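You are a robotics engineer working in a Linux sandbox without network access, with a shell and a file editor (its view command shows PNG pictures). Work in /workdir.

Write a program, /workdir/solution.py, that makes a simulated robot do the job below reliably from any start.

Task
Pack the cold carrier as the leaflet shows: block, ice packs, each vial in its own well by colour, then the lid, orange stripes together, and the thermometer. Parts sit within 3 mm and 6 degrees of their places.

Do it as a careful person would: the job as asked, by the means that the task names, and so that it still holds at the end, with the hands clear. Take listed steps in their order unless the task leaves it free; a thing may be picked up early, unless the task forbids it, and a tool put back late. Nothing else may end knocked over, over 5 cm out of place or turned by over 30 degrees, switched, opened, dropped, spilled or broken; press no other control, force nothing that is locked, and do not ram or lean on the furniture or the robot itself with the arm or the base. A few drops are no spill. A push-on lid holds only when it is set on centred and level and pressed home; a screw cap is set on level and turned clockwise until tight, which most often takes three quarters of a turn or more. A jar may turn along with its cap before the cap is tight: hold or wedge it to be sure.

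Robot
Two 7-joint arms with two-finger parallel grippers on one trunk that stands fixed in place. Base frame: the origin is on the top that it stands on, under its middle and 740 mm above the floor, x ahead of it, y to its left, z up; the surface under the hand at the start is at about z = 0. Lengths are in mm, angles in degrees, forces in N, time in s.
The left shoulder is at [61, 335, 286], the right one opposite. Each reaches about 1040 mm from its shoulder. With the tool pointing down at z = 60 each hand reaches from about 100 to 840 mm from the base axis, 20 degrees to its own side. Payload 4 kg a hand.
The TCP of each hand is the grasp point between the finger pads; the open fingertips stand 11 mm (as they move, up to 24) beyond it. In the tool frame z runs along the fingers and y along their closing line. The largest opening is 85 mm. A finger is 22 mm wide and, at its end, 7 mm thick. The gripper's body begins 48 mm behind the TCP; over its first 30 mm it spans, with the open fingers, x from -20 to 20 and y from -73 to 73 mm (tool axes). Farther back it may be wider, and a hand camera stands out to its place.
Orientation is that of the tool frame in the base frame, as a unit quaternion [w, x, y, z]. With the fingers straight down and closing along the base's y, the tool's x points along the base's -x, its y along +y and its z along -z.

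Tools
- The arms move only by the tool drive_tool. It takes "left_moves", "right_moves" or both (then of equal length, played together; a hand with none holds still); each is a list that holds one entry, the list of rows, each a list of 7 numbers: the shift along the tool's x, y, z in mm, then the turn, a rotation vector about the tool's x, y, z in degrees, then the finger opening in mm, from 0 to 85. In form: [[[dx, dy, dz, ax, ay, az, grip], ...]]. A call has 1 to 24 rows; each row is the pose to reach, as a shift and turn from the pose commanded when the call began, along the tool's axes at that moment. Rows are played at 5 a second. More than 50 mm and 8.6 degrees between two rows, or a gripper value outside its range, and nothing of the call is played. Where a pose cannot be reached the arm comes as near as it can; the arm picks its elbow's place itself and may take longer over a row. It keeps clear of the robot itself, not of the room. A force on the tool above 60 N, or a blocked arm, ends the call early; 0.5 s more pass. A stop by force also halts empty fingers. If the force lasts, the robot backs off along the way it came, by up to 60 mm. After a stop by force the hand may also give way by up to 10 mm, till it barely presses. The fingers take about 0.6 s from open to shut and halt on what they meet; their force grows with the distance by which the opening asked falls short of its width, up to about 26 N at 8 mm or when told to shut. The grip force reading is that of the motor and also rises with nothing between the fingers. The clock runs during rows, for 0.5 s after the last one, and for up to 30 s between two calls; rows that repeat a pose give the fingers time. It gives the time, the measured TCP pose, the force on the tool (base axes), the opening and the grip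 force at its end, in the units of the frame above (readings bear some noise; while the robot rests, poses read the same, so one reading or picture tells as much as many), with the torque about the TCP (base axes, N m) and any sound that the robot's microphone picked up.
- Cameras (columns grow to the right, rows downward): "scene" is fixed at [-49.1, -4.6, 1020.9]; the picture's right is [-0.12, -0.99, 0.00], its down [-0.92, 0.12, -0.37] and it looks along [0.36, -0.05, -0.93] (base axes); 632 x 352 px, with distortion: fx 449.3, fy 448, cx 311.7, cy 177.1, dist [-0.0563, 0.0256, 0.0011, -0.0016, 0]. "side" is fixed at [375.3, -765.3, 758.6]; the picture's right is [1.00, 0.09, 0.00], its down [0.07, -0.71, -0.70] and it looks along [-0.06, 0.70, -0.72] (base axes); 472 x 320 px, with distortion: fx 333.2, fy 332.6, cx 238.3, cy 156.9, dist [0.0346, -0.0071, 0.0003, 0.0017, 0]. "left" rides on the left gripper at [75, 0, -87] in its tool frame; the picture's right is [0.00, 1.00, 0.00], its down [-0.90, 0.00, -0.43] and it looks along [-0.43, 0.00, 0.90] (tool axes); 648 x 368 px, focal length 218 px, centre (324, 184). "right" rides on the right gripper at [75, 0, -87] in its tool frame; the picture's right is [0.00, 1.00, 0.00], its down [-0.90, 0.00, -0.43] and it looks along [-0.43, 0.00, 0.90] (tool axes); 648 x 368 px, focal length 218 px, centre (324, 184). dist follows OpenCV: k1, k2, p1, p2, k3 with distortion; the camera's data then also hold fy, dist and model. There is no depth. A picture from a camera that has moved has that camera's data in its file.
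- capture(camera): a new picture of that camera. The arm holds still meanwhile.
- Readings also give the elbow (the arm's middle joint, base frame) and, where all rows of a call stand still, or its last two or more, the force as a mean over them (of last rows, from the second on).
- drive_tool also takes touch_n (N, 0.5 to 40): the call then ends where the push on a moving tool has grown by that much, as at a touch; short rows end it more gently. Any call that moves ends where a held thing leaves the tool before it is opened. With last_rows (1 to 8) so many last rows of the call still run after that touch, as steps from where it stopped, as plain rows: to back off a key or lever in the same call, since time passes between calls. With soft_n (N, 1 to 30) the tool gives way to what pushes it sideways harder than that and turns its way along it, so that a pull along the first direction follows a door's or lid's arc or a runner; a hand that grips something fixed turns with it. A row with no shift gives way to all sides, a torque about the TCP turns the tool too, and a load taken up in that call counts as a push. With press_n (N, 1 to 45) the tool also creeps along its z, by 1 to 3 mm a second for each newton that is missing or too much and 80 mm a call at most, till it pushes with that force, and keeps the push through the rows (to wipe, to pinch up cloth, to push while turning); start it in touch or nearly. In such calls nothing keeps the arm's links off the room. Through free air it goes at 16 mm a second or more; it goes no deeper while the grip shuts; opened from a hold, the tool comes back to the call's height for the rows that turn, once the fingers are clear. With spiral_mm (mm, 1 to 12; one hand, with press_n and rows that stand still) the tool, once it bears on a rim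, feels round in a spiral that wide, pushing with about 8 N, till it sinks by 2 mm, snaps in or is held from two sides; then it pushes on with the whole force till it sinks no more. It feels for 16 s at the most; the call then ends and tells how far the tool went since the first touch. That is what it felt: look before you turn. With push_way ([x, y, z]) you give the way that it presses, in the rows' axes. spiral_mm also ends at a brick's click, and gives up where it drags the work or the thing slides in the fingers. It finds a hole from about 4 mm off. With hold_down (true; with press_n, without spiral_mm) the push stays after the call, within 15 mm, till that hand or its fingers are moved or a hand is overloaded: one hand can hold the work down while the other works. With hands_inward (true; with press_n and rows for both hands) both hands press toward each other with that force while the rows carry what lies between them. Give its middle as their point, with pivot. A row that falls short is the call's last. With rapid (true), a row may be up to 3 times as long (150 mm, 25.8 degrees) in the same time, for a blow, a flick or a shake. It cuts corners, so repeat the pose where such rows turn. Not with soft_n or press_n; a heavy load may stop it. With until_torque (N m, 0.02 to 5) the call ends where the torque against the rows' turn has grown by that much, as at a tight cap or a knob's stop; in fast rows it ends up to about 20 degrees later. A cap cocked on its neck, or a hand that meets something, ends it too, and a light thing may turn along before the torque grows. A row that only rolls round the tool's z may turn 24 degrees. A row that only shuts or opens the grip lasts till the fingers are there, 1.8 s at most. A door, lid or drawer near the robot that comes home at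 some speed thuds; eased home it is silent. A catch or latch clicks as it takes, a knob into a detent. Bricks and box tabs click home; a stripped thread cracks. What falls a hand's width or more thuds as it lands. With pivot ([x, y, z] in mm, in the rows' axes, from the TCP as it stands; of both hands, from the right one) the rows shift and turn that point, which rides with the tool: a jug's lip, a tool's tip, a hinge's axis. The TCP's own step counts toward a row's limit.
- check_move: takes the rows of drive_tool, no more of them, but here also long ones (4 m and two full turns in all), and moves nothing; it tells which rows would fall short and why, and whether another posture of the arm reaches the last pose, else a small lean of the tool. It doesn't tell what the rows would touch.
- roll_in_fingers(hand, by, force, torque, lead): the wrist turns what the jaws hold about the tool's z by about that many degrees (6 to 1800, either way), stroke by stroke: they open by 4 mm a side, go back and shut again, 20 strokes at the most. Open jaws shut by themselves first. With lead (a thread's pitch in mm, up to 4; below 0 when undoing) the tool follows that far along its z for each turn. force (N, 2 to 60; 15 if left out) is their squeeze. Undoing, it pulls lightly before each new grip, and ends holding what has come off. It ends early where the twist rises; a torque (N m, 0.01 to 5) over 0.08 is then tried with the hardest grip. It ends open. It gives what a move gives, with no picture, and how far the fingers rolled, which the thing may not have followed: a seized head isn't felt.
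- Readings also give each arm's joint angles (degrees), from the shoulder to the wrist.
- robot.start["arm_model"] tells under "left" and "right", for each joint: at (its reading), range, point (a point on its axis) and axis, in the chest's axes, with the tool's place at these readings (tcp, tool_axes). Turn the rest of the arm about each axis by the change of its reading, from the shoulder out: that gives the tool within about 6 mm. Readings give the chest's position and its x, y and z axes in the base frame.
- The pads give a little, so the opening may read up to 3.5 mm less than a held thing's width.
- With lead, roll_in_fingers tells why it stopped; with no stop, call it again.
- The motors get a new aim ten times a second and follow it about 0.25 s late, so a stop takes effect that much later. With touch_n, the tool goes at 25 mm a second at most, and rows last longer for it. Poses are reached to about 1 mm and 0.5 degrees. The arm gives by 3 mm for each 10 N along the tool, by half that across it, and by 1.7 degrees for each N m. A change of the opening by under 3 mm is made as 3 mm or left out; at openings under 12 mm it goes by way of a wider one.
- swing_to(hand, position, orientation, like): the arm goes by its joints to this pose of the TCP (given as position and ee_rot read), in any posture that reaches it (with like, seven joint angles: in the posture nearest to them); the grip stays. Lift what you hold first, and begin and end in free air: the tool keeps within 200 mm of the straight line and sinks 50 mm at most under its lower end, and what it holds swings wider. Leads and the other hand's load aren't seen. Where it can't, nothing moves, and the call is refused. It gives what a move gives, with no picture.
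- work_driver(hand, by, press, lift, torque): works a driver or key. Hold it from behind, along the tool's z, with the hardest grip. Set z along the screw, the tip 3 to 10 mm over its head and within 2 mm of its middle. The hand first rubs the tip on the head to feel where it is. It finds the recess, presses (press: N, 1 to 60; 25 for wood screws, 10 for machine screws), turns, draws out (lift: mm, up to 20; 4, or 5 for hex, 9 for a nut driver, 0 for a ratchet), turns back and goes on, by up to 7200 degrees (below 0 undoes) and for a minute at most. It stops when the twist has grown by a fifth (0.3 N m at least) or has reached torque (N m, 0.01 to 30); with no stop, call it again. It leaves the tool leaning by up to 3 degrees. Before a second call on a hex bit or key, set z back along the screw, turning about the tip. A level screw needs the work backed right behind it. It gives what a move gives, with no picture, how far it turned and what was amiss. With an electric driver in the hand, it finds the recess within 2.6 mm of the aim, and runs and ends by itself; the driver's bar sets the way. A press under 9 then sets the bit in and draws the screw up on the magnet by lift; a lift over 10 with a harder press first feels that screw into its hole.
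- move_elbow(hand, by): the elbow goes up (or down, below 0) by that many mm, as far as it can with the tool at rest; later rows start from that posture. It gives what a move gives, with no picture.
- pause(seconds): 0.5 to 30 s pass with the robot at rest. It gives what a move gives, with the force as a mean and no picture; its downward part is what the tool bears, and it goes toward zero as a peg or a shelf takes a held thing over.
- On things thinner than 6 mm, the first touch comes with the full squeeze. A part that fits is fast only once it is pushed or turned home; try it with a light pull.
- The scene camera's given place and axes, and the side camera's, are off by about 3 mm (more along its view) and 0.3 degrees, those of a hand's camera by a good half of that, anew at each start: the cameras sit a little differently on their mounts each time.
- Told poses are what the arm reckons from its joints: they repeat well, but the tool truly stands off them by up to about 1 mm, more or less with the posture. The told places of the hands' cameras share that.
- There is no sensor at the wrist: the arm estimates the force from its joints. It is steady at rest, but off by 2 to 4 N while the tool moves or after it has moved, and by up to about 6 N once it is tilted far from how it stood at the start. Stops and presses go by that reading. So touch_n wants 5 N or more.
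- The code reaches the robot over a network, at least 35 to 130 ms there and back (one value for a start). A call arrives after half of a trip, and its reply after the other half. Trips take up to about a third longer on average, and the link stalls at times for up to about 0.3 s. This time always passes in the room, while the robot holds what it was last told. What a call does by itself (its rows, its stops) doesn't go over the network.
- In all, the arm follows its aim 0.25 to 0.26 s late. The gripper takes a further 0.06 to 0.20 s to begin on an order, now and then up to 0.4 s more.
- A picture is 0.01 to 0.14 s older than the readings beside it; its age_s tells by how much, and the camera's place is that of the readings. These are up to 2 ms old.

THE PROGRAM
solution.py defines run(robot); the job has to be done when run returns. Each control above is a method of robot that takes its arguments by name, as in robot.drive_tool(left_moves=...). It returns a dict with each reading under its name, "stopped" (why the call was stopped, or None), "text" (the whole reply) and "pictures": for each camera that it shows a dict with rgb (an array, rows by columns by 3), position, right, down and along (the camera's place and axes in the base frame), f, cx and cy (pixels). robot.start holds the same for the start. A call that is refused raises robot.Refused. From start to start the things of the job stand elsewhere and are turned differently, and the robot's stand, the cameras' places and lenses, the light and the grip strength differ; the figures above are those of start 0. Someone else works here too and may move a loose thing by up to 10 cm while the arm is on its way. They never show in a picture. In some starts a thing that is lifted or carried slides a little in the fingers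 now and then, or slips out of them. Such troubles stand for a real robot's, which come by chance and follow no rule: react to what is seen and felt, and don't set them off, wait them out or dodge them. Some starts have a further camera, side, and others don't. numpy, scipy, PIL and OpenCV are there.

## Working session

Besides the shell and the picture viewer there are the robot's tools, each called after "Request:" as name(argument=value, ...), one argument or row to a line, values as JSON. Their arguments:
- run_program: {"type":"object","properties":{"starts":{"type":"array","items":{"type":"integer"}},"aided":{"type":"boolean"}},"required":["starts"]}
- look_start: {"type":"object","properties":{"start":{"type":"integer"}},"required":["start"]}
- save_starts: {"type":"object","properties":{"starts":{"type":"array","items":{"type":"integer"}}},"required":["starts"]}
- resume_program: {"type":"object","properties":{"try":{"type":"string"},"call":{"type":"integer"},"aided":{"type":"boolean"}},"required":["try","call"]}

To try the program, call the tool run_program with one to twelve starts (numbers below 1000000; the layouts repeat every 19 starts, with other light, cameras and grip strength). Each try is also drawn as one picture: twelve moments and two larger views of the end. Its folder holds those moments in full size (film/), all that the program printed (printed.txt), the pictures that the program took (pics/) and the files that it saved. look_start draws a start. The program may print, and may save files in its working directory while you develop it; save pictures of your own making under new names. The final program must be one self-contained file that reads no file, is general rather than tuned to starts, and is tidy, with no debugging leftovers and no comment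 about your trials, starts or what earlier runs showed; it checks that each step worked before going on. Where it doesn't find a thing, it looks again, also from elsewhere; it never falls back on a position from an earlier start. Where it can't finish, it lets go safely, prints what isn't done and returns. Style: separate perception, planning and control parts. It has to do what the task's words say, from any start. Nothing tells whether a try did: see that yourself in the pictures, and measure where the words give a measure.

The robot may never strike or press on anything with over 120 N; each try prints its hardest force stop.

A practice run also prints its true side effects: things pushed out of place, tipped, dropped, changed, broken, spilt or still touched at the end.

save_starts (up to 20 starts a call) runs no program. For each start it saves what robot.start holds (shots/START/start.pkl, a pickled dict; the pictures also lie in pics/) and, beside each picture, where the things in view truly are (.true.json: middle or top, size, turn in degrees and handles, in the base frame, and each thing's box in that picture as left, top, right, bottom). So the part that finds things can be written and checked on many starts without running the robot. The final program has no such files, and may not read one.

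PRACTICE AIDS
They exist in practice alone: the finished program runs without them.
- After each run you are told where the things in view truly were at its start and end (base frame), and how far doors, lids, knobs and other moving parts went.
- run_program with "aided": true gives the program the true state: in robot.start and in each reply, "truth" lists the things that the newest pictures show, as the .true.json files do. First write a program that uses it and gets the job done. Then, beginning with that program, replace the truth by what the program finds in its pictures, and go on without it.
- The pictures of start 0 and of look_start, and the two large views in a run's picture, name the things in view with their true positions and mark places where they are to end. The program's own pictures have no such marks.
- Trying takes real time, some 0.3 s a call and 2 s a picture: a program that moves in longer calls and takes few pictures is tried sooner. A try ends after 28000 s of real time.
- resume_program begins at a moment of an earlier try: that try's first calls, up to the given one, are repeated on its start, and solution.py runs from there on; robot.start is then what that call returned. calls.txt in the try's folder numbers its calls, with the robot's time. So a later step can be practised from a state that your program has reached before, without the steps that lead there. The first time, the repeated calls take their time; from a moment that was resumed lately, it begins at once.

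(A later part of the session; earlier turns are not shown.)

```bash
cd /workdir; cat src/d_scene.py src/b_things.py
```

```text
# ======================================================================================
# Perception: where the things are
# ======================================================================================

TABLE = (50, 680, -620, 720)  # the area in which things may stand, as (x0, x1, y0, y1)
TABLE_WIDTH = 1280            # with the leaflet in its middle
FREE = (20, 20, 20, 20, 20, 20)
LEVEL = (20, 20, 10, 0.1, 0.1, 20)
ON_TABLE = (20, 20, 1, 0.1, 0.1, 20)
RESTING = (20, 20, 0.15, 0.1, 0.1, 20)


def around(point, reach):
    """The part of the table within reach of a point."""
    return (max(point[0] - reach, TABLE[0] - 60), point[0] + reach,
            point[1] - reach, point[1] + reach)


def about_middle(shape, pose, rotation):
    """The pose after a turn, given in the base frame's axes, about the shape's middle."""
    middle = carry(pose, shape.middle)
    return shift(*middle) @ rotation @ shift(*-middle) @ pose


def levelled(shape, pose):
    """The pose laid flat on the face that it nearly rests on; None if it clearly leans."""
    faces = np.vstack([np.eye(3), -np.eye(3)])
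    if shape.round:
        faces = np.array([[0, 0, 1], [0, 0, -1], unit(pose[2, :3] * [1, 1, 0])])
    up = pose[:3, :3] @ faces[(faces @ pose[2, :3]).argmax()]
    if up[2] < np.cos(np.radians(14)):
        return None
    return about_middle(shape, pose, turn(*np.degrees(np.cross(up, [0, 0, 1]))))


def appearance(shape, pose):
    """The shape whose edges are to be looked for at that pose."""
    if shape is ICE_PACK and 45 < tilt(pose) < 135:
        return CLOSE_UPS[shape]
    if shape is BLOCK and tilt(pose) > 70:
        return BLANK_BLOCK
    return DIAL if shape is THERMOMETER and tilt(pose) < 14 else shape


def end_for_end(shape, pose):
    return pose @ shift(*shape.middle) @ turn(x=180) @ shift(*-shape.middle)


def wells_up(pose, views, others):
    """A block's pose with z toward the face that shows wells, or away from one that shows none."""
    def evidence(option):
        edges, _, length = judge(BLOCK_WELLS, option, views, others)
        return (edges - 0.2) * length

    return max(pose, end_for_end(BLOCK, pose), key=evidence)


def cap_end_up(pose, views, others):
    """A lying vial's pose with z toward the cap, which is the end that looks like the label."""
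    shape = VIALS["white"]
    bands = spots([0], [0], (3.5, 6, 8, 19, 25, 31, 42, 44, 46.5))
    contrast = np.zeros((2, 2))
    for view in views:
        points = carry(pose, bands)
        aside = np.cross(np.cross(pose[:3, 2], view.eye - points), pose[:3, 2])
        points += 6 * unit(aside)
        shown = (view.shows(points) & ~view.hidden(points, others)).reshape(3, 3)
        seen = np.log(view.colours(view.rgb.astype(np.float32), points) + 5).reshape(3, 3, 3)
        if shown.any(axis=1).all():
            low, label, high = (band[part].mean(axis=0) for band, part in zip(seen, shown))
            contrast += [[norm(low - label), 1], [norm(high - label), 1]]
    return pose if contrast[0, 0] >= contrast[1, 0] else end_for_end(shape, pose)


def read_dial(pose, views):
    """The thermometer's pose, centred on its dark hub and turned as its red needle tells; None
    if the face isn't seen."""
    angles = np.radians(np.arange(360))
    rays = np.column_stack([np.cos(angles), np.sin(angles), np.zeros(360)])
    face = spots(*[np.arange(-4, 4.1, 0.2)] * 2, [HUB_HEIGHT])
    hubs, redness = [], []
    for view in views:
        sight = view.eye - carry(pose, face.mean(axis=0))
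        if (unit(sight) @ pose[:3, 2] < 0.5 or norm(sight) > 260
                or not view.shows(carry(pose, face.mean(axis=0) + 10 * rays)).all()):
            continue
        dark = -view.colours(view.channels, carry(pose, face))[:, 0]
        weights = np.maximum(dark - np.percentile(dark, 96), 0) + 1e-6
        hubs.append(weights @ face / weights.sum())
        for radius in np.arange(3.5, 9.1, 0.5):
            seen = view.colours(view.channels, carry(pose, hubs[-1] + radius * rays))
            seen = seen[:, 1] - 0.5 * seen[:, 0]
            redness.append(seen - median_filter(seen, 75, mode="wrap"))
    if not hubs or np.mean(redness, axis=0).max() < 5:
        return None
    peak = np.mean(redness, axis=0)
    peak = np.maximum(peak - 0.6 * peak.max(), 0) * (rays @ rays[peak.argmax()] > 0.95)
    return pose @ shift(*np.mean(hubs, axis=0)[:2]) @ turn(z=heading(peak @ rays) - NEEDLE_ANGLE)


def measure_load(load, views, opening, down):
    """The pose of a thing in the fingers, from views in the tool's frame; None if not seen.

    The pads fix it along their closing line. It can only turn about that line and slide on them,
    most likely in the direction down, and it may have done so just before the last view.
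    """
    shape = CLOSE_UPS.get(load.shape, load.shape)
    pinch = np.array([0, 0, fingertip(opening) - 6])
    pivot = carry(inv(load.pose), pinch)
    down = unit(down * [1, 0, 1])
    across = np.cross([0, 1, 0], down)
    freedom = np.append(np.abs(down) + [0.1, 0.3, 0.1], [0.1, 0.8, 0.1])

    def oddness(aside, sunk, angle):
        return (np.minimum(0.025 * aside ** 2, 0.12) + np.maximum(0.002 * sunk, -0.01 * sunk)
                + np.minimum(0.007 * np.abs(angle), 0.12))

    expected = judge(shape, load.pose, views[-1:], [])[2]

    def support(pose, view):
        edges, colour, length = judge(shape, pose, [view], [], held=True)
        return edges * min(1, colour + 0.25) * min(1, (length + 20) / (expected + 1))

    def rate(guess):
        pose = fit(shape, guess, views[-1:], [], freedom, (2.5, 2, 1.5, 1.5), pivot)
        slid = carry(pose, pivot) - pinch
        earlier = max(support(pose, views[0]), support(load.pose, views[0]))
        return ((support(pose, views[-1]) + earlier) / 2
                - oddness(slid @ across, slid @ down, apart(pose, load.pose)[1]), pose)

    moves = spots(np.arange(-6, 6.1, 1.5), np.arange(-4.5, 15.1, 1.5), np.arange(-40, 41, 2.5))
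    slides = np.tile(np.eye(4), (len(moves), 1, 1))
    slides[:, :3, :3] = Rotation.from_rotvec(moves[:, 2:] * [0, 1, 0], degrees=True).as_matrix()
    slides[:, :3, 3] = pinch + moves[:, :2] @ [across, down]
    slides = slides @ shift(*-pinch) @ load.pose
    scores = rate_edges(shape, slides, views[-1:], 1.5) - oddness(*moves.T)
    rated = [rate(guess) for guess in (load.pose, *best_apart(slides, scores, 10, 2, shape)[0])]
    score, pose = max(rated, key=lambda pair: pair[0])
    return pose if score > 0.12 else None


class Scene:
    """Where the things are, as far as the pictures have shown it."""

    def __init__(self):
        shapes = {"base": BASE, "leaflet": LEAFLET, "lid": LID, "first board": BOARD,
                  "second board": BOARD, "basket": BASKET, "block": BLOCK,
                  "first ice pack": ICE_PACK, "second ice pack": ICE_PACK}
        shapes.update({f"{colour} vial": shape for colour, shape in VIALS.items()
                       if colour != "white"})
        shapes.update({"thermometer": THERMOMETER, "white vial": VIALS["white"]})
        self.things = {name: Thing(name, shape) for name, shape in shapes.items()}
        self.holes = []  # places where a board has, or may have, a hole

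    def known(self, *left_out):
        left_out += sum((thing.parts for thing in left_out), ())
        return [thing for thing in self.things.values()
                if thing.pose is not None and thing not in left_out]

    def missing(self):
        return [thing for thing in self.things.values() if thing.pose is None]

    def wall(self):
        """How far ahead the wall behind the leaflet stands."""
        leaflet = self.things["leaflet"].pose
        return 700 if leaflet is None else leaflet[0, 3] + 170

    def seat(self, name):
        """The pose in which a part is to end, from that of the part that takes it."""
        seat, support, _ = STEPS[name]
        carrier, holder = self.things["base"].pose, self.things[support]
        if support in STEPS and holder.pose is not None:
            options = [holder.pose @ turned @ inv(STEPS[support].seat)
                       for turned in symmetries(holder.shape)]
            carrier = min(options, key=lambda option: apart(option, carrier)[1])
        return carrier @ seat

    def is_seated(self, name):
        """Whether a part sits all the way down in its own hole."""
        thing, support = self.things[name], STEPS[name].support
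        if thing.pose is None or (support in STEPS and not self.is_seated(support)):
            return False
        seat, top = self.seat(name), np.array([0, 0, thing.shape.height])
        pose = min((thing.pose @ turned for turned in symmetries(thing.shape)),
                   key=lambda pose: apart(pose, seat)[1])
        off = carry(pose, top) - carry(seat, top)
        return (norm(off[:2]) < 5 and abs(off[2]) < 2.8
                and apart(pose, seat)[1] < (16 if thing.shape.round else 5))

    def needle_error(self):
        """How far the thermometer is turned from the way that the leaflet shows."""
        turned = inv(self.seat("thermometer")) @ self.things["thermometer"].pose
        return heading(turned[:, 0])

    def is_done(self, name):
        thing = self.things[name]
        return (thing.confirmed and self.is_seated(name)
                and not (thing.turn_known and abs(self.needle_error()) > 3))

    def ground(self, places, thing):
        """The height of what a thing would rest on at each place."""
        heights = np.zeros(len(places))
        for other in self.known(thing):
            if other.shape.reach > max(50, 0.9 * thing.shape.reach) and tilt(other.pose) < 10:
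                own = carry(inv(other.pose), places)
                for solid in other.shape.solids:
                    own[:, 2] = solid.middle[2]
                    over = (solid.distance(own) < 0) & (solid.half[:2].min() > 20)
                    heights = np.maximum(heights, over * (other.pose[2, 3] + solid.top))
        return heights

    def way_to_rest(self, thing, pose):
        """How far a level pose is above the nearest height at which the thing can rest there."""
        shape, middle = thing.shape, carry(pose, thing.shape.middle)
        ground = self.ground(middle[None], thing)[0]
        if 45 < tilt(pose) < 135:
            return carry(pose, shape.skin)[:, 2].min() - ground
        feet = [ground] + [ground - sink for sink in shape.sinks if ground > 10]
        if thing.name in STEPS and self.in_carrier(middle):
            feet.append(self.seat(thing.name)[2, 3])
        return min(middle[2] - shape.middle[2] - np.array(feet), key=abs)

    def places(self, thing, views, area, step):
        """Points a step apart on the surfaces of the area, where the thing might be."""
        shape = thing.shape
        places = spots(np.arange(area[0], area[1] + step, step),
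                       np.arange(area[2], area[3] + step, step), [0])
        leaflet = self.things["leaflet"].pose
        aside = 0 if leaflet is None else np.abs(places[:, 1] - leaflet[1, 3])
        places = places[(places[:, 0] < self.wall() - 20) & (aside < TABLE_WIDTH / 2)]
        for twin in self.known(thing):
            if twin.shape is shape:
                places = places[norm(places[:, :2] - twin.middle[:2], axis=1) > 0.9 * shape.girth]
        for place in thing.refuted:
            places = places[norm(places[:, :2] - place[:2], axis=1) > 30]
        if thing.name in STEPS:
            seated = thing.name == "lid" and self.is_seated("lid")
            places[:, 2] = thing.pose[2, 3] if seated else self.ground(places, thing)
        if shape.reach < 80:
            busy = rate_places(shape, places + [0, 0, 15], views)
            places = places[busy >= 0.4 * busy.max(initial=0)]
        return places

    def guesses(self, thing, tilts, places, step):
        """The poses in which the thing rests with one of the tilts at one of the places."""
        if thing.shape is LEAFLET:
            rests = np.array([turn(z=yaw) @ LEAFLET_STANCE for yaw in range(-12, 13, 4)])
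        else:
            rests = stances(thing.shape, tilts, step)
        stacks = []
        for rest, sink in itertools.product(rests, (*thing.shape.sinks, None)):
            standing = (places[:, 2] + rest[2, 3] > 10) & (rest[2, 2] > 0.99)
            chosen = places[~standing] if sink is None else places[standing] - [0, 0, sink]
            stacks.append(np.tile(rest.astype(np.float32), (len(chosen), 1, 1)))
            stacks[-1][:, :3, 3] += chosen
        return np.vstack(stacks)

    def seatings(self, thing):
        """The poses in which a part may be in its hole: seated, or an ice pack jammed askew."""
        seat, shape = self.seat(thing.name), thing.shape
        angles = range(-75, 76, 15) if shape is ICE_PACK else ()
        return [seat] + [about_middle(shape, shift(z=17) @ seat, turn(*angle * seat[:3, 0]))
                         for angle in angles]

    def fits(self, thing, guess, views):
        """Fits the thing freely and as resting level; gives each pose with its head start."""
        shape, others = appearance(thing.shape, guess), self.known(thing)
        if len(thing.shape.rests) == 1:
            return [(0, fit(shape, guess, views, others, ON_TABLE))]
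        free = guess if shape is DIAL else fit(shape, guess, views, others, FREE)
        if thing.shape is BLOCK and wells_up(free, views, others) is not free:
            free = guess = fit(shape, end_for_end(shape, free), views, others, FREE, (2, 1.5, 1.5))
        flats = [levelled(shape, pose) for pose in (free, guess)]
        flats = [flat for flat in flats if flat is not None]
        if not flats:
            return [(0, free)]
        shape = appearance(shape, flats[0])
        level = fit(shape, flats[0], views, others, LEVEL, (3, 2, 1.5, 1.5))
        sink = self.way_to_rest(thing, level)
        if (shape.reach < 50 and sink < 7) or (shape is BLANK_BLOCK and sink < 14):
            level = fit(shape, shift(z=-sink) @ level, views, others, RESTING, (3, 2, 1.5, 1.5))
        if shape is BLANK_BLOCK and np.abs(free[2, :3]).max() > 0.99:
            return [(0.08, level)]
        if thing.shape is THERMOMETER and abs(free[2, 2]) > 0.9:  # its mirroring side feigns a lean
            return [(0.08, level)]
        return [(0, free), (0.08 if tilt(level) > 45 else 0.03, level)]

    def rate(self, thing, guess, views, bare):
        """Fits the thing from a guess; gives how well the pictures bear it out, and the pose.

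        A small thing outside the carrier has to be mostly in sight. If it has no vivid colour, it
        also has to stand out from its surroundings, and to show in the bare views, which lack the
        edges of all other things.
        """
        shape, others, rated = thing.shape, self.known(thing), []
        drab = shape.reach < 50 and not any(colour in HUES for colour, _ in shape.patches)
        for bonus, pose in self.fits(thing, guess, views):
            edges, colour, _ = judge(appearance(shape, pose), pose, views, others)
< truncated lines 299-303 >
...         edges *= min(1, exposure(shape, pose, views, others) / 0.6)
            score = (edges + bonus) * min(1, colour + 0.25) * self.has_room(thing, pose)
            rated.append((score, pose))
        return max(rated, key=lambda pair: pair[0])

    def in_carrier(self, point):
        base, half = self.things["base"].pose, BASE.solids[0].half
        return base is not None and (np.abs(carry(inv(base), point)) < half)[:2].all()

    def has_room(self, thing, pose):
        """Whether the thing can have that pose without being in the table or in another thing."""
        shape = thing.shape
        if shape is LEAFLET:
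            return True
        skin, middle = carry(pose, shape.skin), carry(pose, shape.middle)
        top = skin[skin[:, 2] > skin[:, 2].max() - 3]
        for other in self.known(thing):
            alike = abs(other.shape.reach - shape.reach) < 5
            if alike and norm(other.middle - middle) < 0.8 * shape.girth:
                return False
            if other.shape.reach > shape.reach + 10:
                own = carry(inv(other.pose), top)
                gaps = np.min([solid.distance(own) for solid in other.shape.solids], axis=0)
                if gaps.min() < -5 or gaps.max() < 6:
                    return False
        inside = shape.reach < 50 and self.in_carrier(middle)
        return skin[:, 2].min() > (self.seat(thing.name)[2, 3] if inside else 0) - 5

    def find(self, thing, views, area, hints=()):
        """Looks for the thing in the area and at the hinted poses; tells if it was found."""
        shape = thing.shape
        others = self.known(thing)
        for view in views:
            view.maps.clear()
        bare = [view.without(others) for view in views]
        step = np.clip(round(shape.reach / 6), 5, 20)
        rated = [(1.1 * score, pose) for score, pose in
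                 (self.rate(thing, hint, views, bare) for hint in hints)]
        if area and thing.name in STEPS and self.things["base"].pose is not None:
            x, y = self.seat(thing.name)[:2, 3]
            if area[0] < x < area[1] and area[2] < y < area[3]:
                rated += [self.rate(thing, pose, views, bare) for pose in self.seatings(thing)]
        places = self.places(thing, bare, area, step) if area else ()
        enough = shape.sure * (1 if thing.last_place is None else 1.4)  # it may have fallen any way
        for tilts in shape.rests if len(places) else ():
            freedom = (ON_TABLE if len(shape.rests) == 1 else
                       LEVEL if tilts is shape.rests[0] else FREE)
            guesses = self.guesses(thing, tilts, places, step)
            found = search(appearance(shape, turn(*tilts[-1])), guesses, bare, step, freedom)
            rated += [self.rate(thing, pose, views, bare) for pose in found]
            if max(score for score, _ in rated) > enough:
                break
        score, pose = max(rated, key=lambda pair: pair[0], default=(0, None))
        if score < 0.7 * shape.sure:
            return False
        if shape in VIALS.values() and tilt(pose) > 25:
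            pose = cap_end_up(pose, views, others)
        if shape.round and 3 < tilt(pose) < 177:
            pose = pose @ turn(z=heading(pose[2]))
        needle = read_dial(pose, views) if shape is THERMOMETER and tilt(pose) < 60 else None
        thing.pose, thing.turn_known = pose if needle is None else needle, needle is not None
        thing.confirmed, thing.doubtful = True, score < shape.sure
        return True

    def lose(self, thing):
        thing.last_place, thing.pose = thing.middle, None

    def refute(self, thing):
        """Notes that a thing is not where it seemed to be. A place that is doubtful, or where it
        has been lost before, is left out of the next searches."""
        again = thing.last_place is not None and norm(thing.last_place - thing.middle) < 30
        if thing.doubtful or again:
            thing.refuted.append(thing.middle)
        self.lose(thing)

    def follow_carrier(self, views):
        """Finds the carrier again, with all that is in it; tells if it was found."""
        base = self.things["base"]
        riders = (base, *(self.things[name] for name in STEPS if self.is_seated(name)))
        lead = self.things["lid"] if self.is_seated("lid") else base
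        if lead is base and all(self.is_seated(f"{colour} vial") for colour in WELLS):
            lead = Thing("packed carrier", PACKED, base.pose, parts=riders)
        before = lead.pose
        if not self.find(lead, views, around(lead.middle, 120), [before]):
            return False
        if apart(lead.pose, before)[1] > 90:  # it looks much the same from either end
            self.find(lead, views, None, [lead.pose @ turn(z=180)])
        if apart(lead.pose, before)[1] > 90:
            lead.pose = lead.pose @ turn(z=180)
        for thing in riders:
            if thing is not lead:
                thing.pose = lead.pose @ inv(before) @ thing.pose
        return True

    def refine_block(self, views):
        """Measures where the seated block lies within the play of its pocket."""
        block = self.things["block"]
        vials = [name for name in STEPS if STEPS[name].support == "block" and self.is_seated(name)]
        pose = fit(BLOCK, self.seat("block"), views, self.known(block), (1, 1, 1, 0.1, 0.1, 1))
        block.pose = pose if max(apart(pose, self.seat("block"))) < 2.5 else self.seat("block")
        for name in vials:
            self.things[name].pose = self.seat(name)

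    def review(self, views, *left_out):
        """Notes which of the other parts in the views have been moved."""
        for thing in self.known(*left_out):
            if thing.name not in STEPS or self.is_seated(thing.name):
                continue
            others = self.known(thing)
            if judge(thing.shape, thing.pose, views, others)[2] < 6 * thing.shape.reach:
                continue
            bare = [view.without(others) for view in views]
            if self.rate(thing, thing.pose, views, bare)[0] < 0.5 * thing.shape.sure:
                before = thing.pose
                if self.find(thing, views, around(thing.middle, 120)) and thing.doubtful:
                    thing.pose = before

    def find_missing(self, views):
        for thing in self.missing():
            if self.find(thing, views, TABLE) and thing.shape is BOARD:
                self._tell_boards_apart(views)
            if thing.shape is ICE_PACK and thing.pose is not None:
                self.holes += list(carry(thing.pose, spots([0], (-20, 20), [0])))

    def _tell_boards_apart(self, views):
        """Gives the holes and the post to the board, and the end of it, that shows them best."""
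        boards = [thing for thing in self.known() if thing.shape is BOARD]
        if len(boards) == 2:
            options = [(board, board.pose @ turn(z=yaw)) for board in boards for yaw in (0, 180)]
            board, pose = max(options, key=lambda option: judge(
                VIAL_HOLES, option[1], views, self.known(option[0]))[0])
            board.shape, board.pose = VIAL_BOARD, pose
            self.holes += [carry(pose, hole.middle) for hole, _ in VIAL_BOARD.marks]


# ======================================================================================
# The things of the job. Each has its frame in the middle of its foot, with z up.
# ======================================================================================

UPRIGHT = [(0, 0)]


@dataclass(eq=False)
class Shape:
    solids: list                                 # prisms that make up its body
    marks: list = field(default_factory=list)    # (flat prism, 1 if darker inside, -1 if lighter)
    patches: list = field(default_factory=list)  # (colour, points that show it)
    rests: list = (UPRIGHT,)                     # groups of tilts (about x, y), likeliest first
    steady: tuple = ((0, 0),)                    # tilts in which to set it down, best first
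    sinks: tuple = (0,)                          # how deep it may stand in a board
    sure: float = 0.45                           # the share of edges that leaves no doubt
    seams: tuple = ()                            # heights at which solids meet without an edge
    marks_only: bool = False                     # the solids' edges are not to be seen
    outlines: dict = field(default_factory=dict)

    def __post_init__(self):
        self.skin = np.vstack([solid.surface(min(12.0, solid.half.max())) for solid in self.solids])
        self.middle = (self.skin.min(axis=0) + self.skin.max(axis=0)) / 2
        self.height = self.skin[:, 2].max()
        self.girth = np.ptp(self.skin[:, :2], axis=0).min()
        self.reach = norm(self.skin - self.middle, axis=1).max()
        self.round = not any(solid.core.any() for solid in self.solids)
        self.probes = self.middle + self.reach * spots(*([[0], [0], (-1, 1)] if self.round
                                                         else [(-1, 1), [0], (0, 1)]))


@dataclass(eq=False)
class Thing:
    name: str
    shape: Shape
    pose: np.ndarray = None
    last_place: np.ndarray = None                # where it was when it was lost
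    confirmed: bool = False                      # it has been seen since it was last let go
    turn_known: bool = False                     # of the thermometer: its needle has been seen
    doubtful: bool = False                       # the pictures bear its pose out only weakly
    refuted: list = field(default_factory=list)  # places where it seemed to be but wasn't
    parts: tuple = ()                            # other things that its shape takes in

    @property
    def middle(self):
        return carry(self.pose, self.shape.middle)


WELLS = {"green": (-34, 14), "red": (0, 14), "white": (34, 14),
         "yellow": (-34, -14), "black": (0, -14), "blue": (34, -14)}
SLOTS = (-68, 68)
PORT = (56, 34)
BOARD_TOP = 16
HUB_HEIGHT, NEEDLE_ANGLE = 48.5, 31.2

BASE = Shape(
    [Prism(195.1, 115.1, 11.3, 0.7, 41.7), Prism(170.2, 89.2, 2.3, 41.7, 52)],
    [(Prism(99.4, 55.2, 0, 51.5, 51.5), 1), (Prism(160, 6, 0, 42.4, 42.4, y=-53), 0)]
    + [(Prism(19.3, 57, 0, 51.5, 51.5, x=x), 1) for x in SLOTS],
    [("orange", spots((-70, -35, 0, 35, 70), [-53], [42.5])),
     ("dark", spots((-70, 0, 70), (-36, 36), [52]))])
BLOCK = Shape(
    [Prism(97, 53.2, 1.5, 1, 42)],
    [(cylinder(14.3, 42, 42, x, y), 1) for x, y in WELLS.values()],
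    [("dim", spots((-34, 0, 34), (-14, 14), [42])), ("plain", spots((-17, 17), (-14, 14), [42]))],
    rests=[UPRIGHT, [(25, 0), (0, 20)], [(55, 0), (90, 0), (0, 90)],
           [(180, 0), (155, 0), (120, 0), (0, 160)]],
    steady=((0, 0), (0, 90), (90, 0), (180, 0)))
ICE_PACK = Shape(
    [Prism(17.9, 55.6, 5, 2.5, 63.5)],
    patches=[("ice", spots((-5, 5), (-22, 0, 22), (20, 40, 60)))],
    rests=[UPRIGHT, [(0, 90), (90, 0)], [(0, 35), (0, 70), (45, 0)]],
    steady=((0, 0), (90, 0), (0, 90)), sinks=(0, 12), sure=0.4)
LID = Shape(
    [Prism(196, 116, 12.8, 0, 69.3), Prism(58, 15.1, 2.2, 70, 92.5)],
    [(cylinder(18.5, 69.8, 69.8, *PORT), -1), (cylinder(6, 69.8, 69.8, *PORT), 1)],
    [("navy", spots((-88, -50, 88), (-48, 0, 48), [70])), ("dark", spots((-20, 0, 20), [0], [92])),
     ("plain", spots((52, 60), (30, 38), [70]))],
    rests=[UPRIGHT, [(18, 0), (-18, 0), (0, 14), (0, -14)]])
VIAL = [cylinder(13, 39, 50), cylinder(12.4, 12, 37), cylinder(12, 1.5, 12)]
VIALS = {colour: Shape(
    VIAL, seams=(12, 37, 39) if colour == "white" else (),
    patches=[("plain", spots([0], [0], (43, 49))) if colour == "white" else
             (colour, spots([0], [0], (16, 24, 31, 43, 49)))],
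    rests=[UPRIGHT, [(90, 0)], [(180, 0), (60, 0), (120, 0)]],
    steady=((0, 0), (90, 0)), sinks=(0, 12), sure=0.4)
    for colour in WELLS}
THERMOMETER = Shape(
    [cylinder(32, 34, 48, bevel=1.5), cylinder(4, 0.5, 36, bevel=2)],
    [(cylinder(28.8, 48, 48), -1)],
    rests=[UPRIGHT + [(180, 0)], [(90, 0)], [(40, 0), (68, 0)]],
    steady=((90, 0), (180, 0)), sinks=(12,), sure=0.4)
BOARD = Shape(
    [Prism(260, 280, 6, 0, 15.5)],
    patches=[("cream", np.vstack([spots((-120, 120), (-130, -65, 0, 65, 130), [16]),
                                  spots((-60, 0, 60), (-130, 130), [16])]))])
VIAL_HOLES = Shape(
    BOARD.solids, [(cylinder(14.5, 16, 16, x, y), 1) for x in (-75, 0, 75) for y in (-25, -90)],
    marks_only=True)
VIAL_BOARD = Shape(BOARD.solids + [cylinder(16, 16, 38, 75, 75)], VIAL_HOLES.marks, BOARD.patches)
BASKET = Shape(
    [Prism(286, 214, 20, 0, 92)],
    [(Prism(286, 214, 20, 85, 85), -1), (Prism(277, 205, 16, 85, 85), 1)],
    [("teal", spots((-60, 0), (-40, 0, 40), [55]))], marks_only=True)
LEAFLET = Shape(
    [Prism(420, 300, 0, -100, 0, y=150)], [(Prism(420, 300, 0, 0, 0, y=150), -1)],
    [("cream", spots((-205, -70, 70, 205), (5, 50), [0]))], marks_only=True)
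# Finer shapes for what shows only from as near as a thing in the fingers is, or from the side.
CLOSE_UPS = {
    ICE_PACK: Shape([Prism(17.9, 55.6, 5, 0, 66, bevel=2.3)], patches=ICE_PACK.patches),
    THERMOMETER: Shape(THERMOMETER.solids,
                       THERMOMETER.marks + [(cylinder(2.6, HUB_HEIGHT, HUB_HEIGHT), 1)])}
# A thermometer that stands face up: its side mirrors what is round it and shows no lower rim.
DIAL = Shape(THERMOMETER.solids, CLOSE_UPS[THERMOMETER].marks, seams=(34,))
# A block whose wells don't face up, and the wells alone.
BLANK_BLOCK = Shape(BLOCK.solids, BLOCK.marks, [("plain", spots((-25, 25), [0], [6]))])
BLOCK_WELLS = Shape(BLOCK.solids, BLOCK.marks, marks_only=True)
# The carrier with everything in it that goes under the lid.
PACKED = Shape(
    BASE.solids + [Prism(97, 53.2, 1.5, 52, 66)]
    + [Prism(17.9, 55.6, 5, 52, 80, x=x) for x in SLOTS]
    + [cylinder(12.8, 66, 90, *well) for well in WELLS.values()],
    BASE.marks[1:2], BASE.patches[1:] + [("ice", spots(SLOTS, (-18, 0, 18), [80]))])
LEAFLET_STANCE = shift(z=5) @ turn(z=-90) @ turn(x=60)

# The leaflet: each part in its order, with its seat in the frame of the carrier's base, the part
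# that has the hole for it, and how deep it goes into that hole.
Step = collections.namedtuple("Step", "seat support depth")
STEPS = {"block": Step(shift(z=24), "base", 28),
         "first ice pack": Step(shift(SLOTS[0], 0, 16), "base", 36),
         "second ice pack": Step(shift(SLOTS[1], 0, 16), "base", 36),
         **{f"{colour} vial": Step(shift(*well, 40), "block", 26)
            for colour, well in WELLS.items()},
         "lid": Step(shift(z=42), "base", 10),
         "thermometer": Step(shift(*PORT, 78), "lid", 35)}


def symmetries(shape):
    """The turns that leave a shape looking the same."""
    if shape.round:
        return [turn(z=angle) for angle in range(0, 360, 15)]
    halves = {LID: [], BLOCK: [turn(z=180)], ICE_PACK: [turn(z=180), turn(x=180), turn(y=180)]}
    return [shift(*shape.middle) @ turned @ shift(*-shape.middle)
            for turned in [np.eye(4)] + halves[shape]]
```

View /workdir/runs/056_start355068/film.png

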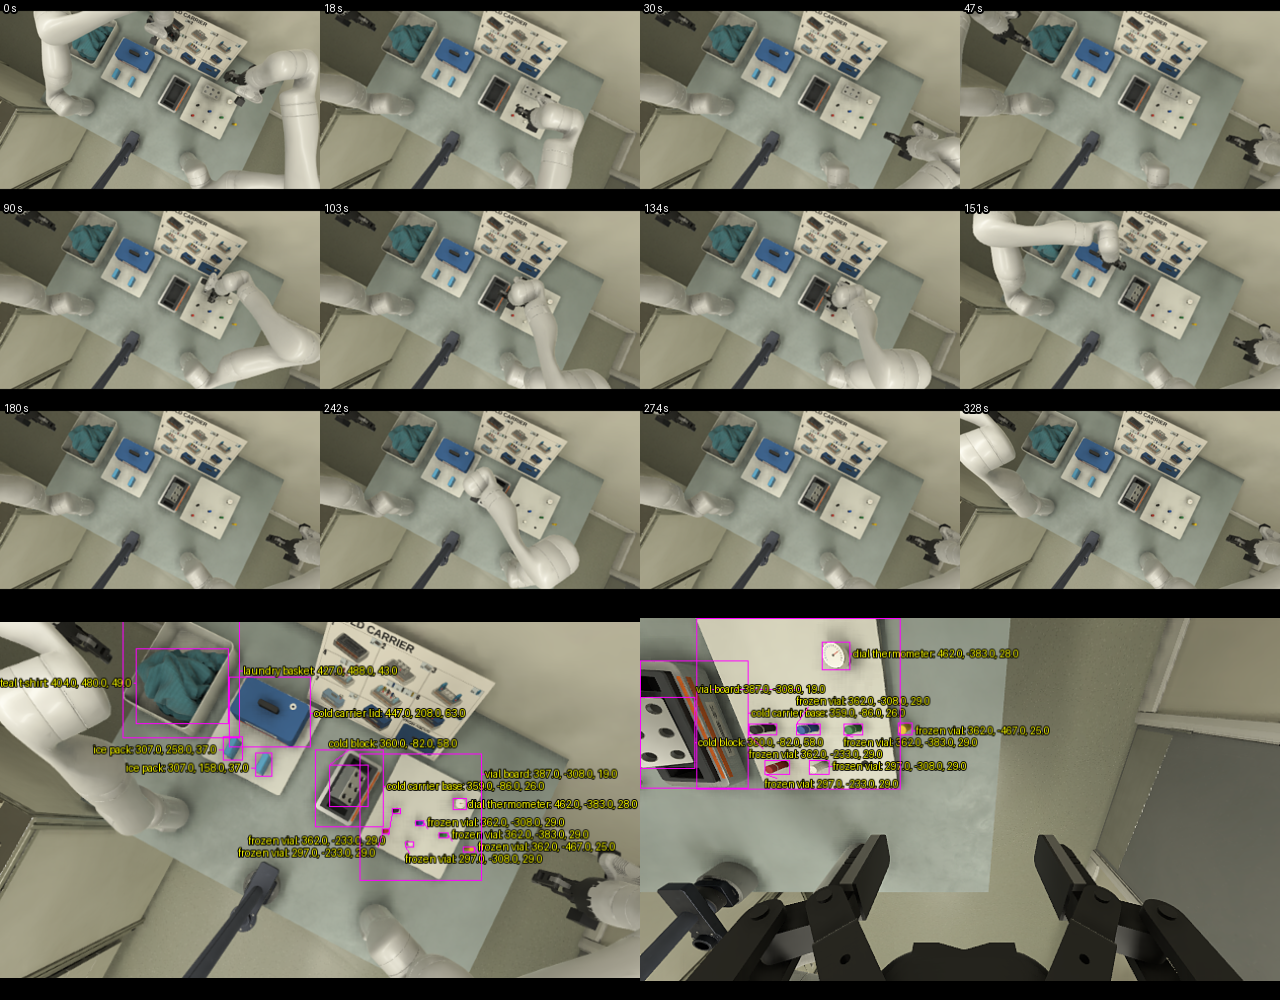

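```bash
cd /workdir; cat src/g_job.py
```

```text
# ======================================================================================
# Control: the job, step by step
# ======================================================================================

SURVEY = {"right": ((300, -260), (300, -40), (480, -40), (480, -260), (480, -480), (300, -480)),
          "left": ((300, 300), (300, 120), (480, 120), (480, 300), (480, 480), (300, 480))}
ATTEMPTS = 12
BACK_OFF = 50
HOPS = np.array([(3.5, 0), (-3.5, 0), (7, 0), (-7, 0), (0, 2), (0, -2)])  # across, along the pinch


class Packer:
    """Carries out the leaflet's steps, looking before and after each."""

    def __init__(self, robot):
        self.arms = {hand: Arm(robot, hand) for hand in SHOULDERS}
        self.scene = Scene()
        self.planner = Planner(self.scene)
        self.attempts = collections.Counter()
        self.order = list(STEPS)

    def pack(self):
        while self.undone():
            thing = self.scene.things[self.undone()[0]]
            self.attempts[thing] += 1
            if self.attempts[thing] > ATTEMPTS:
                raise Unfinished(f"the {thing.name} won't go in")
            try:
                if not self.scene.known():
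                    self.first_survey()
                self.carry_out(thing)
            except Mishap as mishap:
                print(f"Trying again: {mishap}.")
                self.recover()

    def undone(self):
        if self.scene.things["base"].pose is None:
            return list(STEPS)
        return [name for name in self.order if not self.scene.is_done(name)]

    # Moving about

    def take_first(self, arm, paths, goal):
        """Takes the first of the planned paths that the arm can follow; tells if there was one."""
        for path in itertools.islice(paths(arm.hand, arm.aim, goal, arm.opening, arm.load), 8):
            if arm.can_follow(path):
                arm.follow(path)
                return True
        return False

    def travel(self, arm, goal):
        return self.take_first(arm, self.planner.routes, goal)

    def straighten(self, arm):
        """Brings the arm into the posture that the planner reckons with."""
        home = tool_pose((380, SHOULDERS[arm.hand][1], 350))
        for _ in range(4):
            if self.travel(arm, home) or not self.take_first(arm, self.planner.side_steps, home):
                break
        if arm.aim[2, 3] < home[2, 3] - 10:
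            arm.rise(home[2, 3] - arm.aim[2, 3])
        arm.swing(home)

    def move(self, arm, goal):
        if not self.travel(arm, goal):
            self.straighten(arm)
            if not self.travel(arm, goal):
                self.planner.failures.append((arm.hand, goal))
                raise Mishap(f"the {arm.hand} hand has no way to {goal[:3, 3].round()}")

    def clear_above(self, arm, pose, height):
        """The lowest clear pose for the hand that is at least that high over another one."""
        return self.planner.in_the_clear(arm.hand, raised(pose, height), arm.opening, arm.load)

    def park(self, arm):
        if max(apart(arm.aim, parking(arm.hand))) > 10:
            self.move(arm, parking(arm.hand))

    def use(self, hand):
        """The arm of that hand in a handy posture, with the other one out of its way."""
        for arm in self.arms.values():
            if arm.hand != hand:
                self.park(arm)
        if self.arms[hand].flipped:
            self.straighten(self.arms[hand])
        return self.arms[hand]

    # Looking

    def first_survey(self):
        """Calibrates the hand cameras on the open fingers and finds everything on the table."""
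        views = []
        for hand, points in SURVEY.items():
            arm, shots = self.use(hand), []
            self.straighten(arm)
            for point in points:
                self.move(arm, tool_pose((*point, 300)))
                shots.append(arm.take_picture())
            arm.lens = calibrate([picture for picture, _, _ in shots])
            views += [View(picture, told @ arm.lens, 85) for picture, told, _ in shots]
            if np.mean([view.glare.mean() for view in views[-len(shots):]]) > 0.2:
                self.planner.dazzled.add(hand)
        if len(self.planner.dazzled) == 1:
            points = np.array([(*point, 0) for point in SURVEY[min(self.planner.dazzled)][:4]])
            views += self.look_over(points, 300)
        self.scene.find_missing(views)

    def look_from(self, arm, poses):
        """The views, each with the tool's pose, from those of the poses that can be reached."""
        seen = []
        for pose in poses:
            if next(self.planner.routes(arm.hand, arm.aim, pose, arm.opening, arm.load), None):
                self.move(arm, pose)
                seen.append(arm.look())
        if not seen:
            self.straighten(arm)
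            raise Mishap("there is no place to look from")
        return seen

    def look_over(self, points, distance):
        """Views of points on the table. Each hand takes its side, or all if they lie together;
        a dazzled one takes only what the other can't reach."""
        sides = points[:, 1]
        if np.ptp(sides) <= 300:
            sides = np.full(len(points), sides.mean())
        sides = sides - sum(SHOULDERS[hand][1] for hand in self.planner.dazzled)
        views = []
        for hand, own in (("right", points[sides <= 0]), ("left", points[sides > 0])):
            poses = [self.planner.viewpoint(hand, point, distance) for point in own]
            poses = [pose for pose in poses if pose is not None]
            if poses:
                arm = self.use(hand)
                arm.order = 85
                views += [view for view, _ in self.look_from(arm, poses)]
        return views

    def seek(self, thing):
        """Looks for a lost thing round its last place, then all over the table and the carrier."""
        def round_about(place, reach):
            ring = place * [1, 1, 0] + spots((-55, 55), (-70, 70), [0])[[0, 2, 3, 1]]
            return ring, 190, around(place, reach)

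        base = self.scene.things["base"]
        rounds = [(spots((300, 480), range(-480, 481, 192), [0]), 300, TABLE),
                  (spots((200, 360, 520), range(-480, 481, 160), [0]), 190, TABLE)]
        if base.pose is not None:
            rounds.insert(1, round_about(base.middle, 110))
        if thing.last_place is not None:
            rounds.insert(0, round_about(thing.last_place, 170))
        for points, distance, area in rounds:
            views = self.look_over(points[np.argsort(points[:, 1], kind="stable")], distance)
            if views and self.scene.find(thing, views, area):
                self.scene.review(views, thing)
                return
        if not thing.refuted:
            raise Unfinished(f"the {thing.name} is not to be found")
        thing.refuted.clear()
        raise Mishap(f"the {thing.name} has been overlooked")

    def close_viewpoints(self, arm, thing, holding):
        """Two poses to look at a thing from, the first if possible behind one that holds it."""
        distance = 140 if thing.doubtful else 70
        hover = None
        if tilt(holding) > 158:
            hover = self.planner.in_the_clear(arm.hand, holding @ shift(z=-distance), arm.opening)
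        if hover is None:
            hover = self.planner.viewpoint(arm.hand, thing.middle, distance + 25, holding)
        if hover is None:
            self.planner.failures.append((arm.hand, holding))
            raise Mishap(f"there is no room to look at the {thing.name}")
        return [hover] + self.planner.beside(arm.hand, hover, 70, arm.opening)[:1]

    def inspect(self, arm, thing, pick):
        """Measures a thing from nearby, and ends near the pose to pick it."""
        poses = self.close_viewpoints(arm, thing, pick)[::-1]
        views = [view for view, _ in self.look_from(arm, poses)]
        if not self.scene.find(thing, views, around(thing.middle, 115), [thing.pose]):
            self.scene.refute(thing)
            raise Mishap(f"the {thing.name} is not where it was")
        self.scene.review(views, thing)

    # The steps

    def targets(self, thing):
        """The poses in which a part counts as seated, each with how much less it is wanted."""
        seat = self.scene.seat(thing.name)
        return [(seat @ turned, 60 * (thing.turn_known and index > 0))
                for index, turned in enumerate(symmetries(thing.shape))]

    def plan(self, thing, hands, aside):
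        """The best transfer, and whether it ends in the seat rather than at a stop on the way."""
        tools = {hand: self.arms[hand].aim for hand in hands}
        if aside:
            return next(self.planner.detours(tools, thing, self.targets(thing)), None), False
        if self.scene.is_seated(thing.name):
            return next(self.planner.transfers(tools, thing, self.targets(thing)[:1]), None), True
        direct = next(self.planner.transfers(tools, thing, self.targets(thing)), None)
        if direct and direct.cost < 260:
            return direct, True
        detour = next(self.planner.detours(tools, thing, self.targets(thing)), None)
        if direct and not (detour and detour.cost < direct.cost + 80):
            return direct, True
        return detour or next(self.planner.pushes(tools, thing), None), False

    def make_way(self, thing):
        """Sets aside the vials that hem in a thing which is clearly seen; they go in last."""
        blockers = () if thing.doubtful else self.planner.blockers(self.arms, thing)
        if not blockers:
            self.scene.refute(thing)
            raise Mishap(f"the {thing.name} can't be taken where it seems to be")
        for blocker in blockers:
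            self.order.remove(blocker.name)
            self.order.insert(self.order.index("lid"), blocker.name)
            self.carry_out(blocker, aside=True)

    def carry_out(self, thing, aside=False):
        """Brings a part to its seat or a step nearer to it, or else just sets it aside."""
        for needed in (self.scene.things["base"], thing):
            if needed.pose is None:
                self.seek(needed)
        for _ in range(4):
            transfer, direct = self.plan(thing, self.arms, aside)
            if transfer is None and aside:
                raise Mishap(f"the {thing.name} can't be set aside")
            if transfer is None:
                self.make_way(thing)
                continue
            arm, expected, from_afar = self.use(transfer.hand), thing.middle, thing.doubtful
            arm.order = transfer.opening
            self.inspect(arm, thing, transfer.pick)
            if self.scene.is_done(thing.name) and not aside:
                return
            if norm(thing.middle - expected) < 20 and (thing.doubtful or not from_afar):
                transfer, direct = self.plan(thing, [arm.hand], aside)
                if transfer is not None:
                    break
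        else:
            raise Mishap(f"the {thing.name} doesn't stay where it is seen")
        if transfer.grasp is None:
            return self.push(arm, thing, transfer)
        in_its_hole = self.scene.is_seated(thing.name) and not aside
        self.pick(arm, thing, transfer)
        if in_its_hole:
            self.turn_in_place(arm, transfer)
        elif direct:
            self.insert(arm, thing)
        else:
            return self.set_down(arm, transfer)
        self.verify(arm, thing)

    def reach(self, arm, thing, pose):
        """Comes down to a pose at a thing. It counts as a failure till that is taken back."""
        above = self.clear_above(arm, pose, 25)
        self.planner.failures.append((arm.hand, pose))
        if above is None:
            raise Mishap(f"there is no room over the {thing.name}")
        self.move(arm, above)
        if arm.ease_to(pose, 9, stops=(12,)):
            if arm.pose[2, 3] > pose[2, 3] + 3:
                raise Mishap(f"the fingers met something on the way to the {thing.name}")
            arm.rise(1)

    def push(self, arm, thing, transfer):
        arm.order = 0
        self.reach(arm, thing, transfer.pick)
        arm.ease_to(transfer.place, 15)
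        way = (arm.pose - transfer.pick)[:3, 3] * [1, 1, 0]
        pushed = shift(*(way - RUN_UP * unit(way))) @ thing.pose
        self.scene.refute(thing)
        thing.pose = pushed
        arm.follow([shift(*-5 * unit(way)) @ arm.aim])
        arm.rise(BACK_OFF)

    def pick(self, arm, thing, transfer):
        arm.order = transfer.opening
        self.reach(arm, thing, transfer.pick)
        arm.grip(0)
        excess = arm.width - transfer.grasp.width
        if not -4 <= excess <= 4 + transfer.grasp.slack:
            if thing.doubtful:
                self.scene.refute(thing)
            arm.grip(transfer.opening)
            raise Mishap(f"the fingers didn't close on the {thing.name}")
        self.planner.failures.pop()
        off = (inv(arm.pose) @ transfer.pick)[:3, 3] * [1, 0, 1]
        arm.load = Thing(thing.name, thing.shape, shift(*off) @ inv(transfer.grasp.pose))
        arm.span = transfer.grasp.width if excess <= 4 else arm.width
        self.scene.lose(thing)

    def placing(self, arm, targets):
        """The best way to bring the thing in the fingers to one of the targets; where the fingers
        lack room, a little short of it."""
        grasp = Grasp(inv(arm.load.pose), arm.span, 0)
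        thing = self.scene.things[arm.load.name]
        if thing.shape is not LID:
            targets = targets + [(raised(pose, 4), cost + 150) for pose, cost in targets]
        transfer = next(self.planner.transfers({arm.hand: arm.aim}, thing, targets, [grasp]), None)
        if transfer is None:
            raise Mishap(f"the {thing.name} can't be put in the way it is held")
        return transfer

    def line_up(self, arm, thing):
        """Measures the load and the carrier from over the seat; gives the transfer that is left."""
        step, height = STEPS[thing.name], 25
        spread = 55 + 2 * np.abs(carry(arm.load.pose, thing.shape.skin)[:, 1]).max()
        for _ in range(4):
            place = self.placing(arm, self.targets(thing)).place
            hover = self.clear_above(arm, place, step.depth + height)
            if hover is None:
                raise Mishap("there is no room over the carrier")
            sides = self.planner.beside(arm.hand, hover, spread, arm.opening, arm.load)
            seen = self.look_from(arm, sides[:2] + [hover])
            close = [view.from_tool(tool) for view, tool in seen[-2:]]
            held = measure_load(arm.load, close, arm.width, -arm.aim[2, :3])
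            if held is None and self.attempts[thing] == 1:
                raise Mishap(f"the {thing.name} hangs in the fingers in an unknown way")
            held = arm.load.pose if held is None else held
            dial = read_dial(held, close) if thing.shape is THERMOMETER else None
            if dial is not None:
                held[:3, :3], thing.turn_known = dial[:3, :3], True
            arm.load.pose = held
            views = [view.past(Thing(thing.name, thing.shape, tool @ held)) for view, tool in seen]
            if not self.scene.follow_carrier(views):
                height += 70
                continue
            if step.support == "block":
                self.scene.refine_block(views)
            transfer = self.placing(arm, self.targets(thing))
            if max(apart(transfer.place, place)) < (20 if height == 25 else 4):
                return transfer
            height = 25
        self.planner.failures.append((arm.hand, place))
        raise Mishap("the carrier is not to be seen")

    def insert(self, arm, thing):
        depth = STEPS[thing.name].depth
        for _ in range(3):
            transfer = self.line_up(arm, thing)
            if self.feel_in(arm, transfer.place, depth):
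                if thing.shape is LID:
                    arm.press(20)
                    arm.press(4)
                return self.let_go(arm, transfer.release)
            arm.rise(depth + 30 + transfer.place[2, 3] - arm.pose[2, 3])
        self.planner.failures.append((arm.hand, transfer.place))
        raise Mishap(f"the {thing.name} doesn't find its hole")

    def feel_in(self, arm, place, depth):
        """Lowers the load into its hole; tells whether it has come to bear deep in it.

        A round thing would swivel in the fingers if it were dragged, so it hops in search of its
        hole; the others slide round in a spiral.
        """
        def height():
            return arm.pose[2, 3] - place[2, 3]

        beyond = raised(place, -18)
        if not arm.ease_to(beyond, 7, stops=(depth + 31, depth + 22)):
            return False
        if arm.load.shape.round:
            for hop in HOPS @ [np.cross(place[:3, 1], [0, 0, 1]), place[:3, 1]]:
                if depth - 10 < height() < depth + 10:
                    aside = shift(*hop)
                    arm.follow([raised(arm.aim, 8), aside @ raised(place, height() + 8)])
                    if not arm.ease_to(aside @ beyond, 7):
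                        return False
            if 2.5 < height() < depth - 10:
                arm.press(12)
        elif 2.5 < height() < depth + 10:
            arm.press(12)
            if height() > max(2.5, depth - 15):
                arm.press(12, spiral_mm=4)
        return height() < max(4, depth - 13) and norm((arm.pose - place)[:2, 3]) < 9

    def turn_in_place(self, arm, transfer):
        """Turns a part that sits in its hole, by the way round that the wrist allows."""
        short, long = (glide(arm.aim, transfer.place, long_way) for long_way in (False, True))
        arm.follow(short if can_pass(arm.hand, short) else long)
        arm.follow([transfer.place])
        self.let_go(arm, transfer.release)

    def set_down(self, arm, transfer):
        above = self.clear_above(arm, transfer.place, 30)
        if above is None:
            self.planner.failures.append((arm.hand, transfer.place))
            raise Mishap(f"there is no room to set the {arm.load.name} down")
        self.move(arm, above)
        if not arm.ease_to(raised(transfer.place, -40), 6):
            self.scene.holes.append((transfer.place @ arm.load.pose)[:3, 3])
            raise Mishap(f"there is no ground under the {arm.load.name}")
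        self.let_go(arm, transfer.release)

    def let_go(self, arm, opening):
        thing = self.scene.things[arm.load.name]
        thing.pose, thing.confirmed, arm.load = arm.pose @ arm.load.pose, False, None
        arm.grip(opening)
        arm.rise(BACK_OFF)

    def verify(self, arm, thing):
        """Looks whether a part has stayed where it was let go."""
        arm.order, thing.doubtful = 60, False
        poses = self.close_viewpoints(arm, thing, raised(arm.aim, -BACK_OFF))
        views = [view for view, _ in self.look_from(arm, poses)]
        if thing.shape is not LID:
            self.scene.follow_carrier(views)
        if self.scene.find(thing, views, None, [thing.pose]) and self.scene.is_seated(thing.name):
            return
        if not self.scene.find(thing, views, around(thing.middle, 115), [thing.pose]):
            self.scene.lose(thing)

    # Mishaps

    def recover(self):
        """Brings the hands into a safe state: empty, and clear of everything."""
        for arm in self.arms.values():
            for attempt in range(7):
                try:
                    self.clear_hand(arm, attempt)
                    break
                except Mishap as mishap:
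                    print(f"While putting things right, {mishap}.")
            else:
                raise Unfinished(f"the {arm.hand} hand can't be cleared")

    def clear_hand(self, arm, attempt):
        if arm.load and arm.width < 2:
            thing = self.scene.things[arm.load.name]
            thing.last_place, arm.load = carry(arm.pose @ arm.load.pose, thing.shape.middle), None
        if arm.load:
            arm.span = arm.width
        if arm.pose[2, 3] < 200:
            arm.rise(60)
        if arm.load:
            ways = list(self.planner.ways_out(arm.hand, arm.aim, arm.load, arm.span))
            if ways and attempt < 5:
                self.set_down(arm, ways[attempt % len(ways)])
            else:
                self.lower_on_the_spot(arm)

    def lower_on_the_spot(self, arm):
        arm.ease_to(raised(arm.aim, -arm.aim[2, 3]), 6)
        self.let_go(arm, arm.width + 14)

    def leave(self):
        """Lets go safely of whatever is still held, and takes the hands away."""
        for arm in self.arms.values():
            with contextlib.suppress(Mishap):
                if arm.load:
                    self.lower_on_the_spot(arm)
            with contextlib.suppress(Mishap):
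                self.park(arm)


def run(robot):
    packer = Packer(robot)
    try:
        packer.pack()
        print("The carrier is packed.")
    except (Mishap, Unfinished) as trouble:
        print(f"Stopped: {trouble}. Not done: {', '.join(packer.undone())}.")
    finally:
        packer.leave()
```

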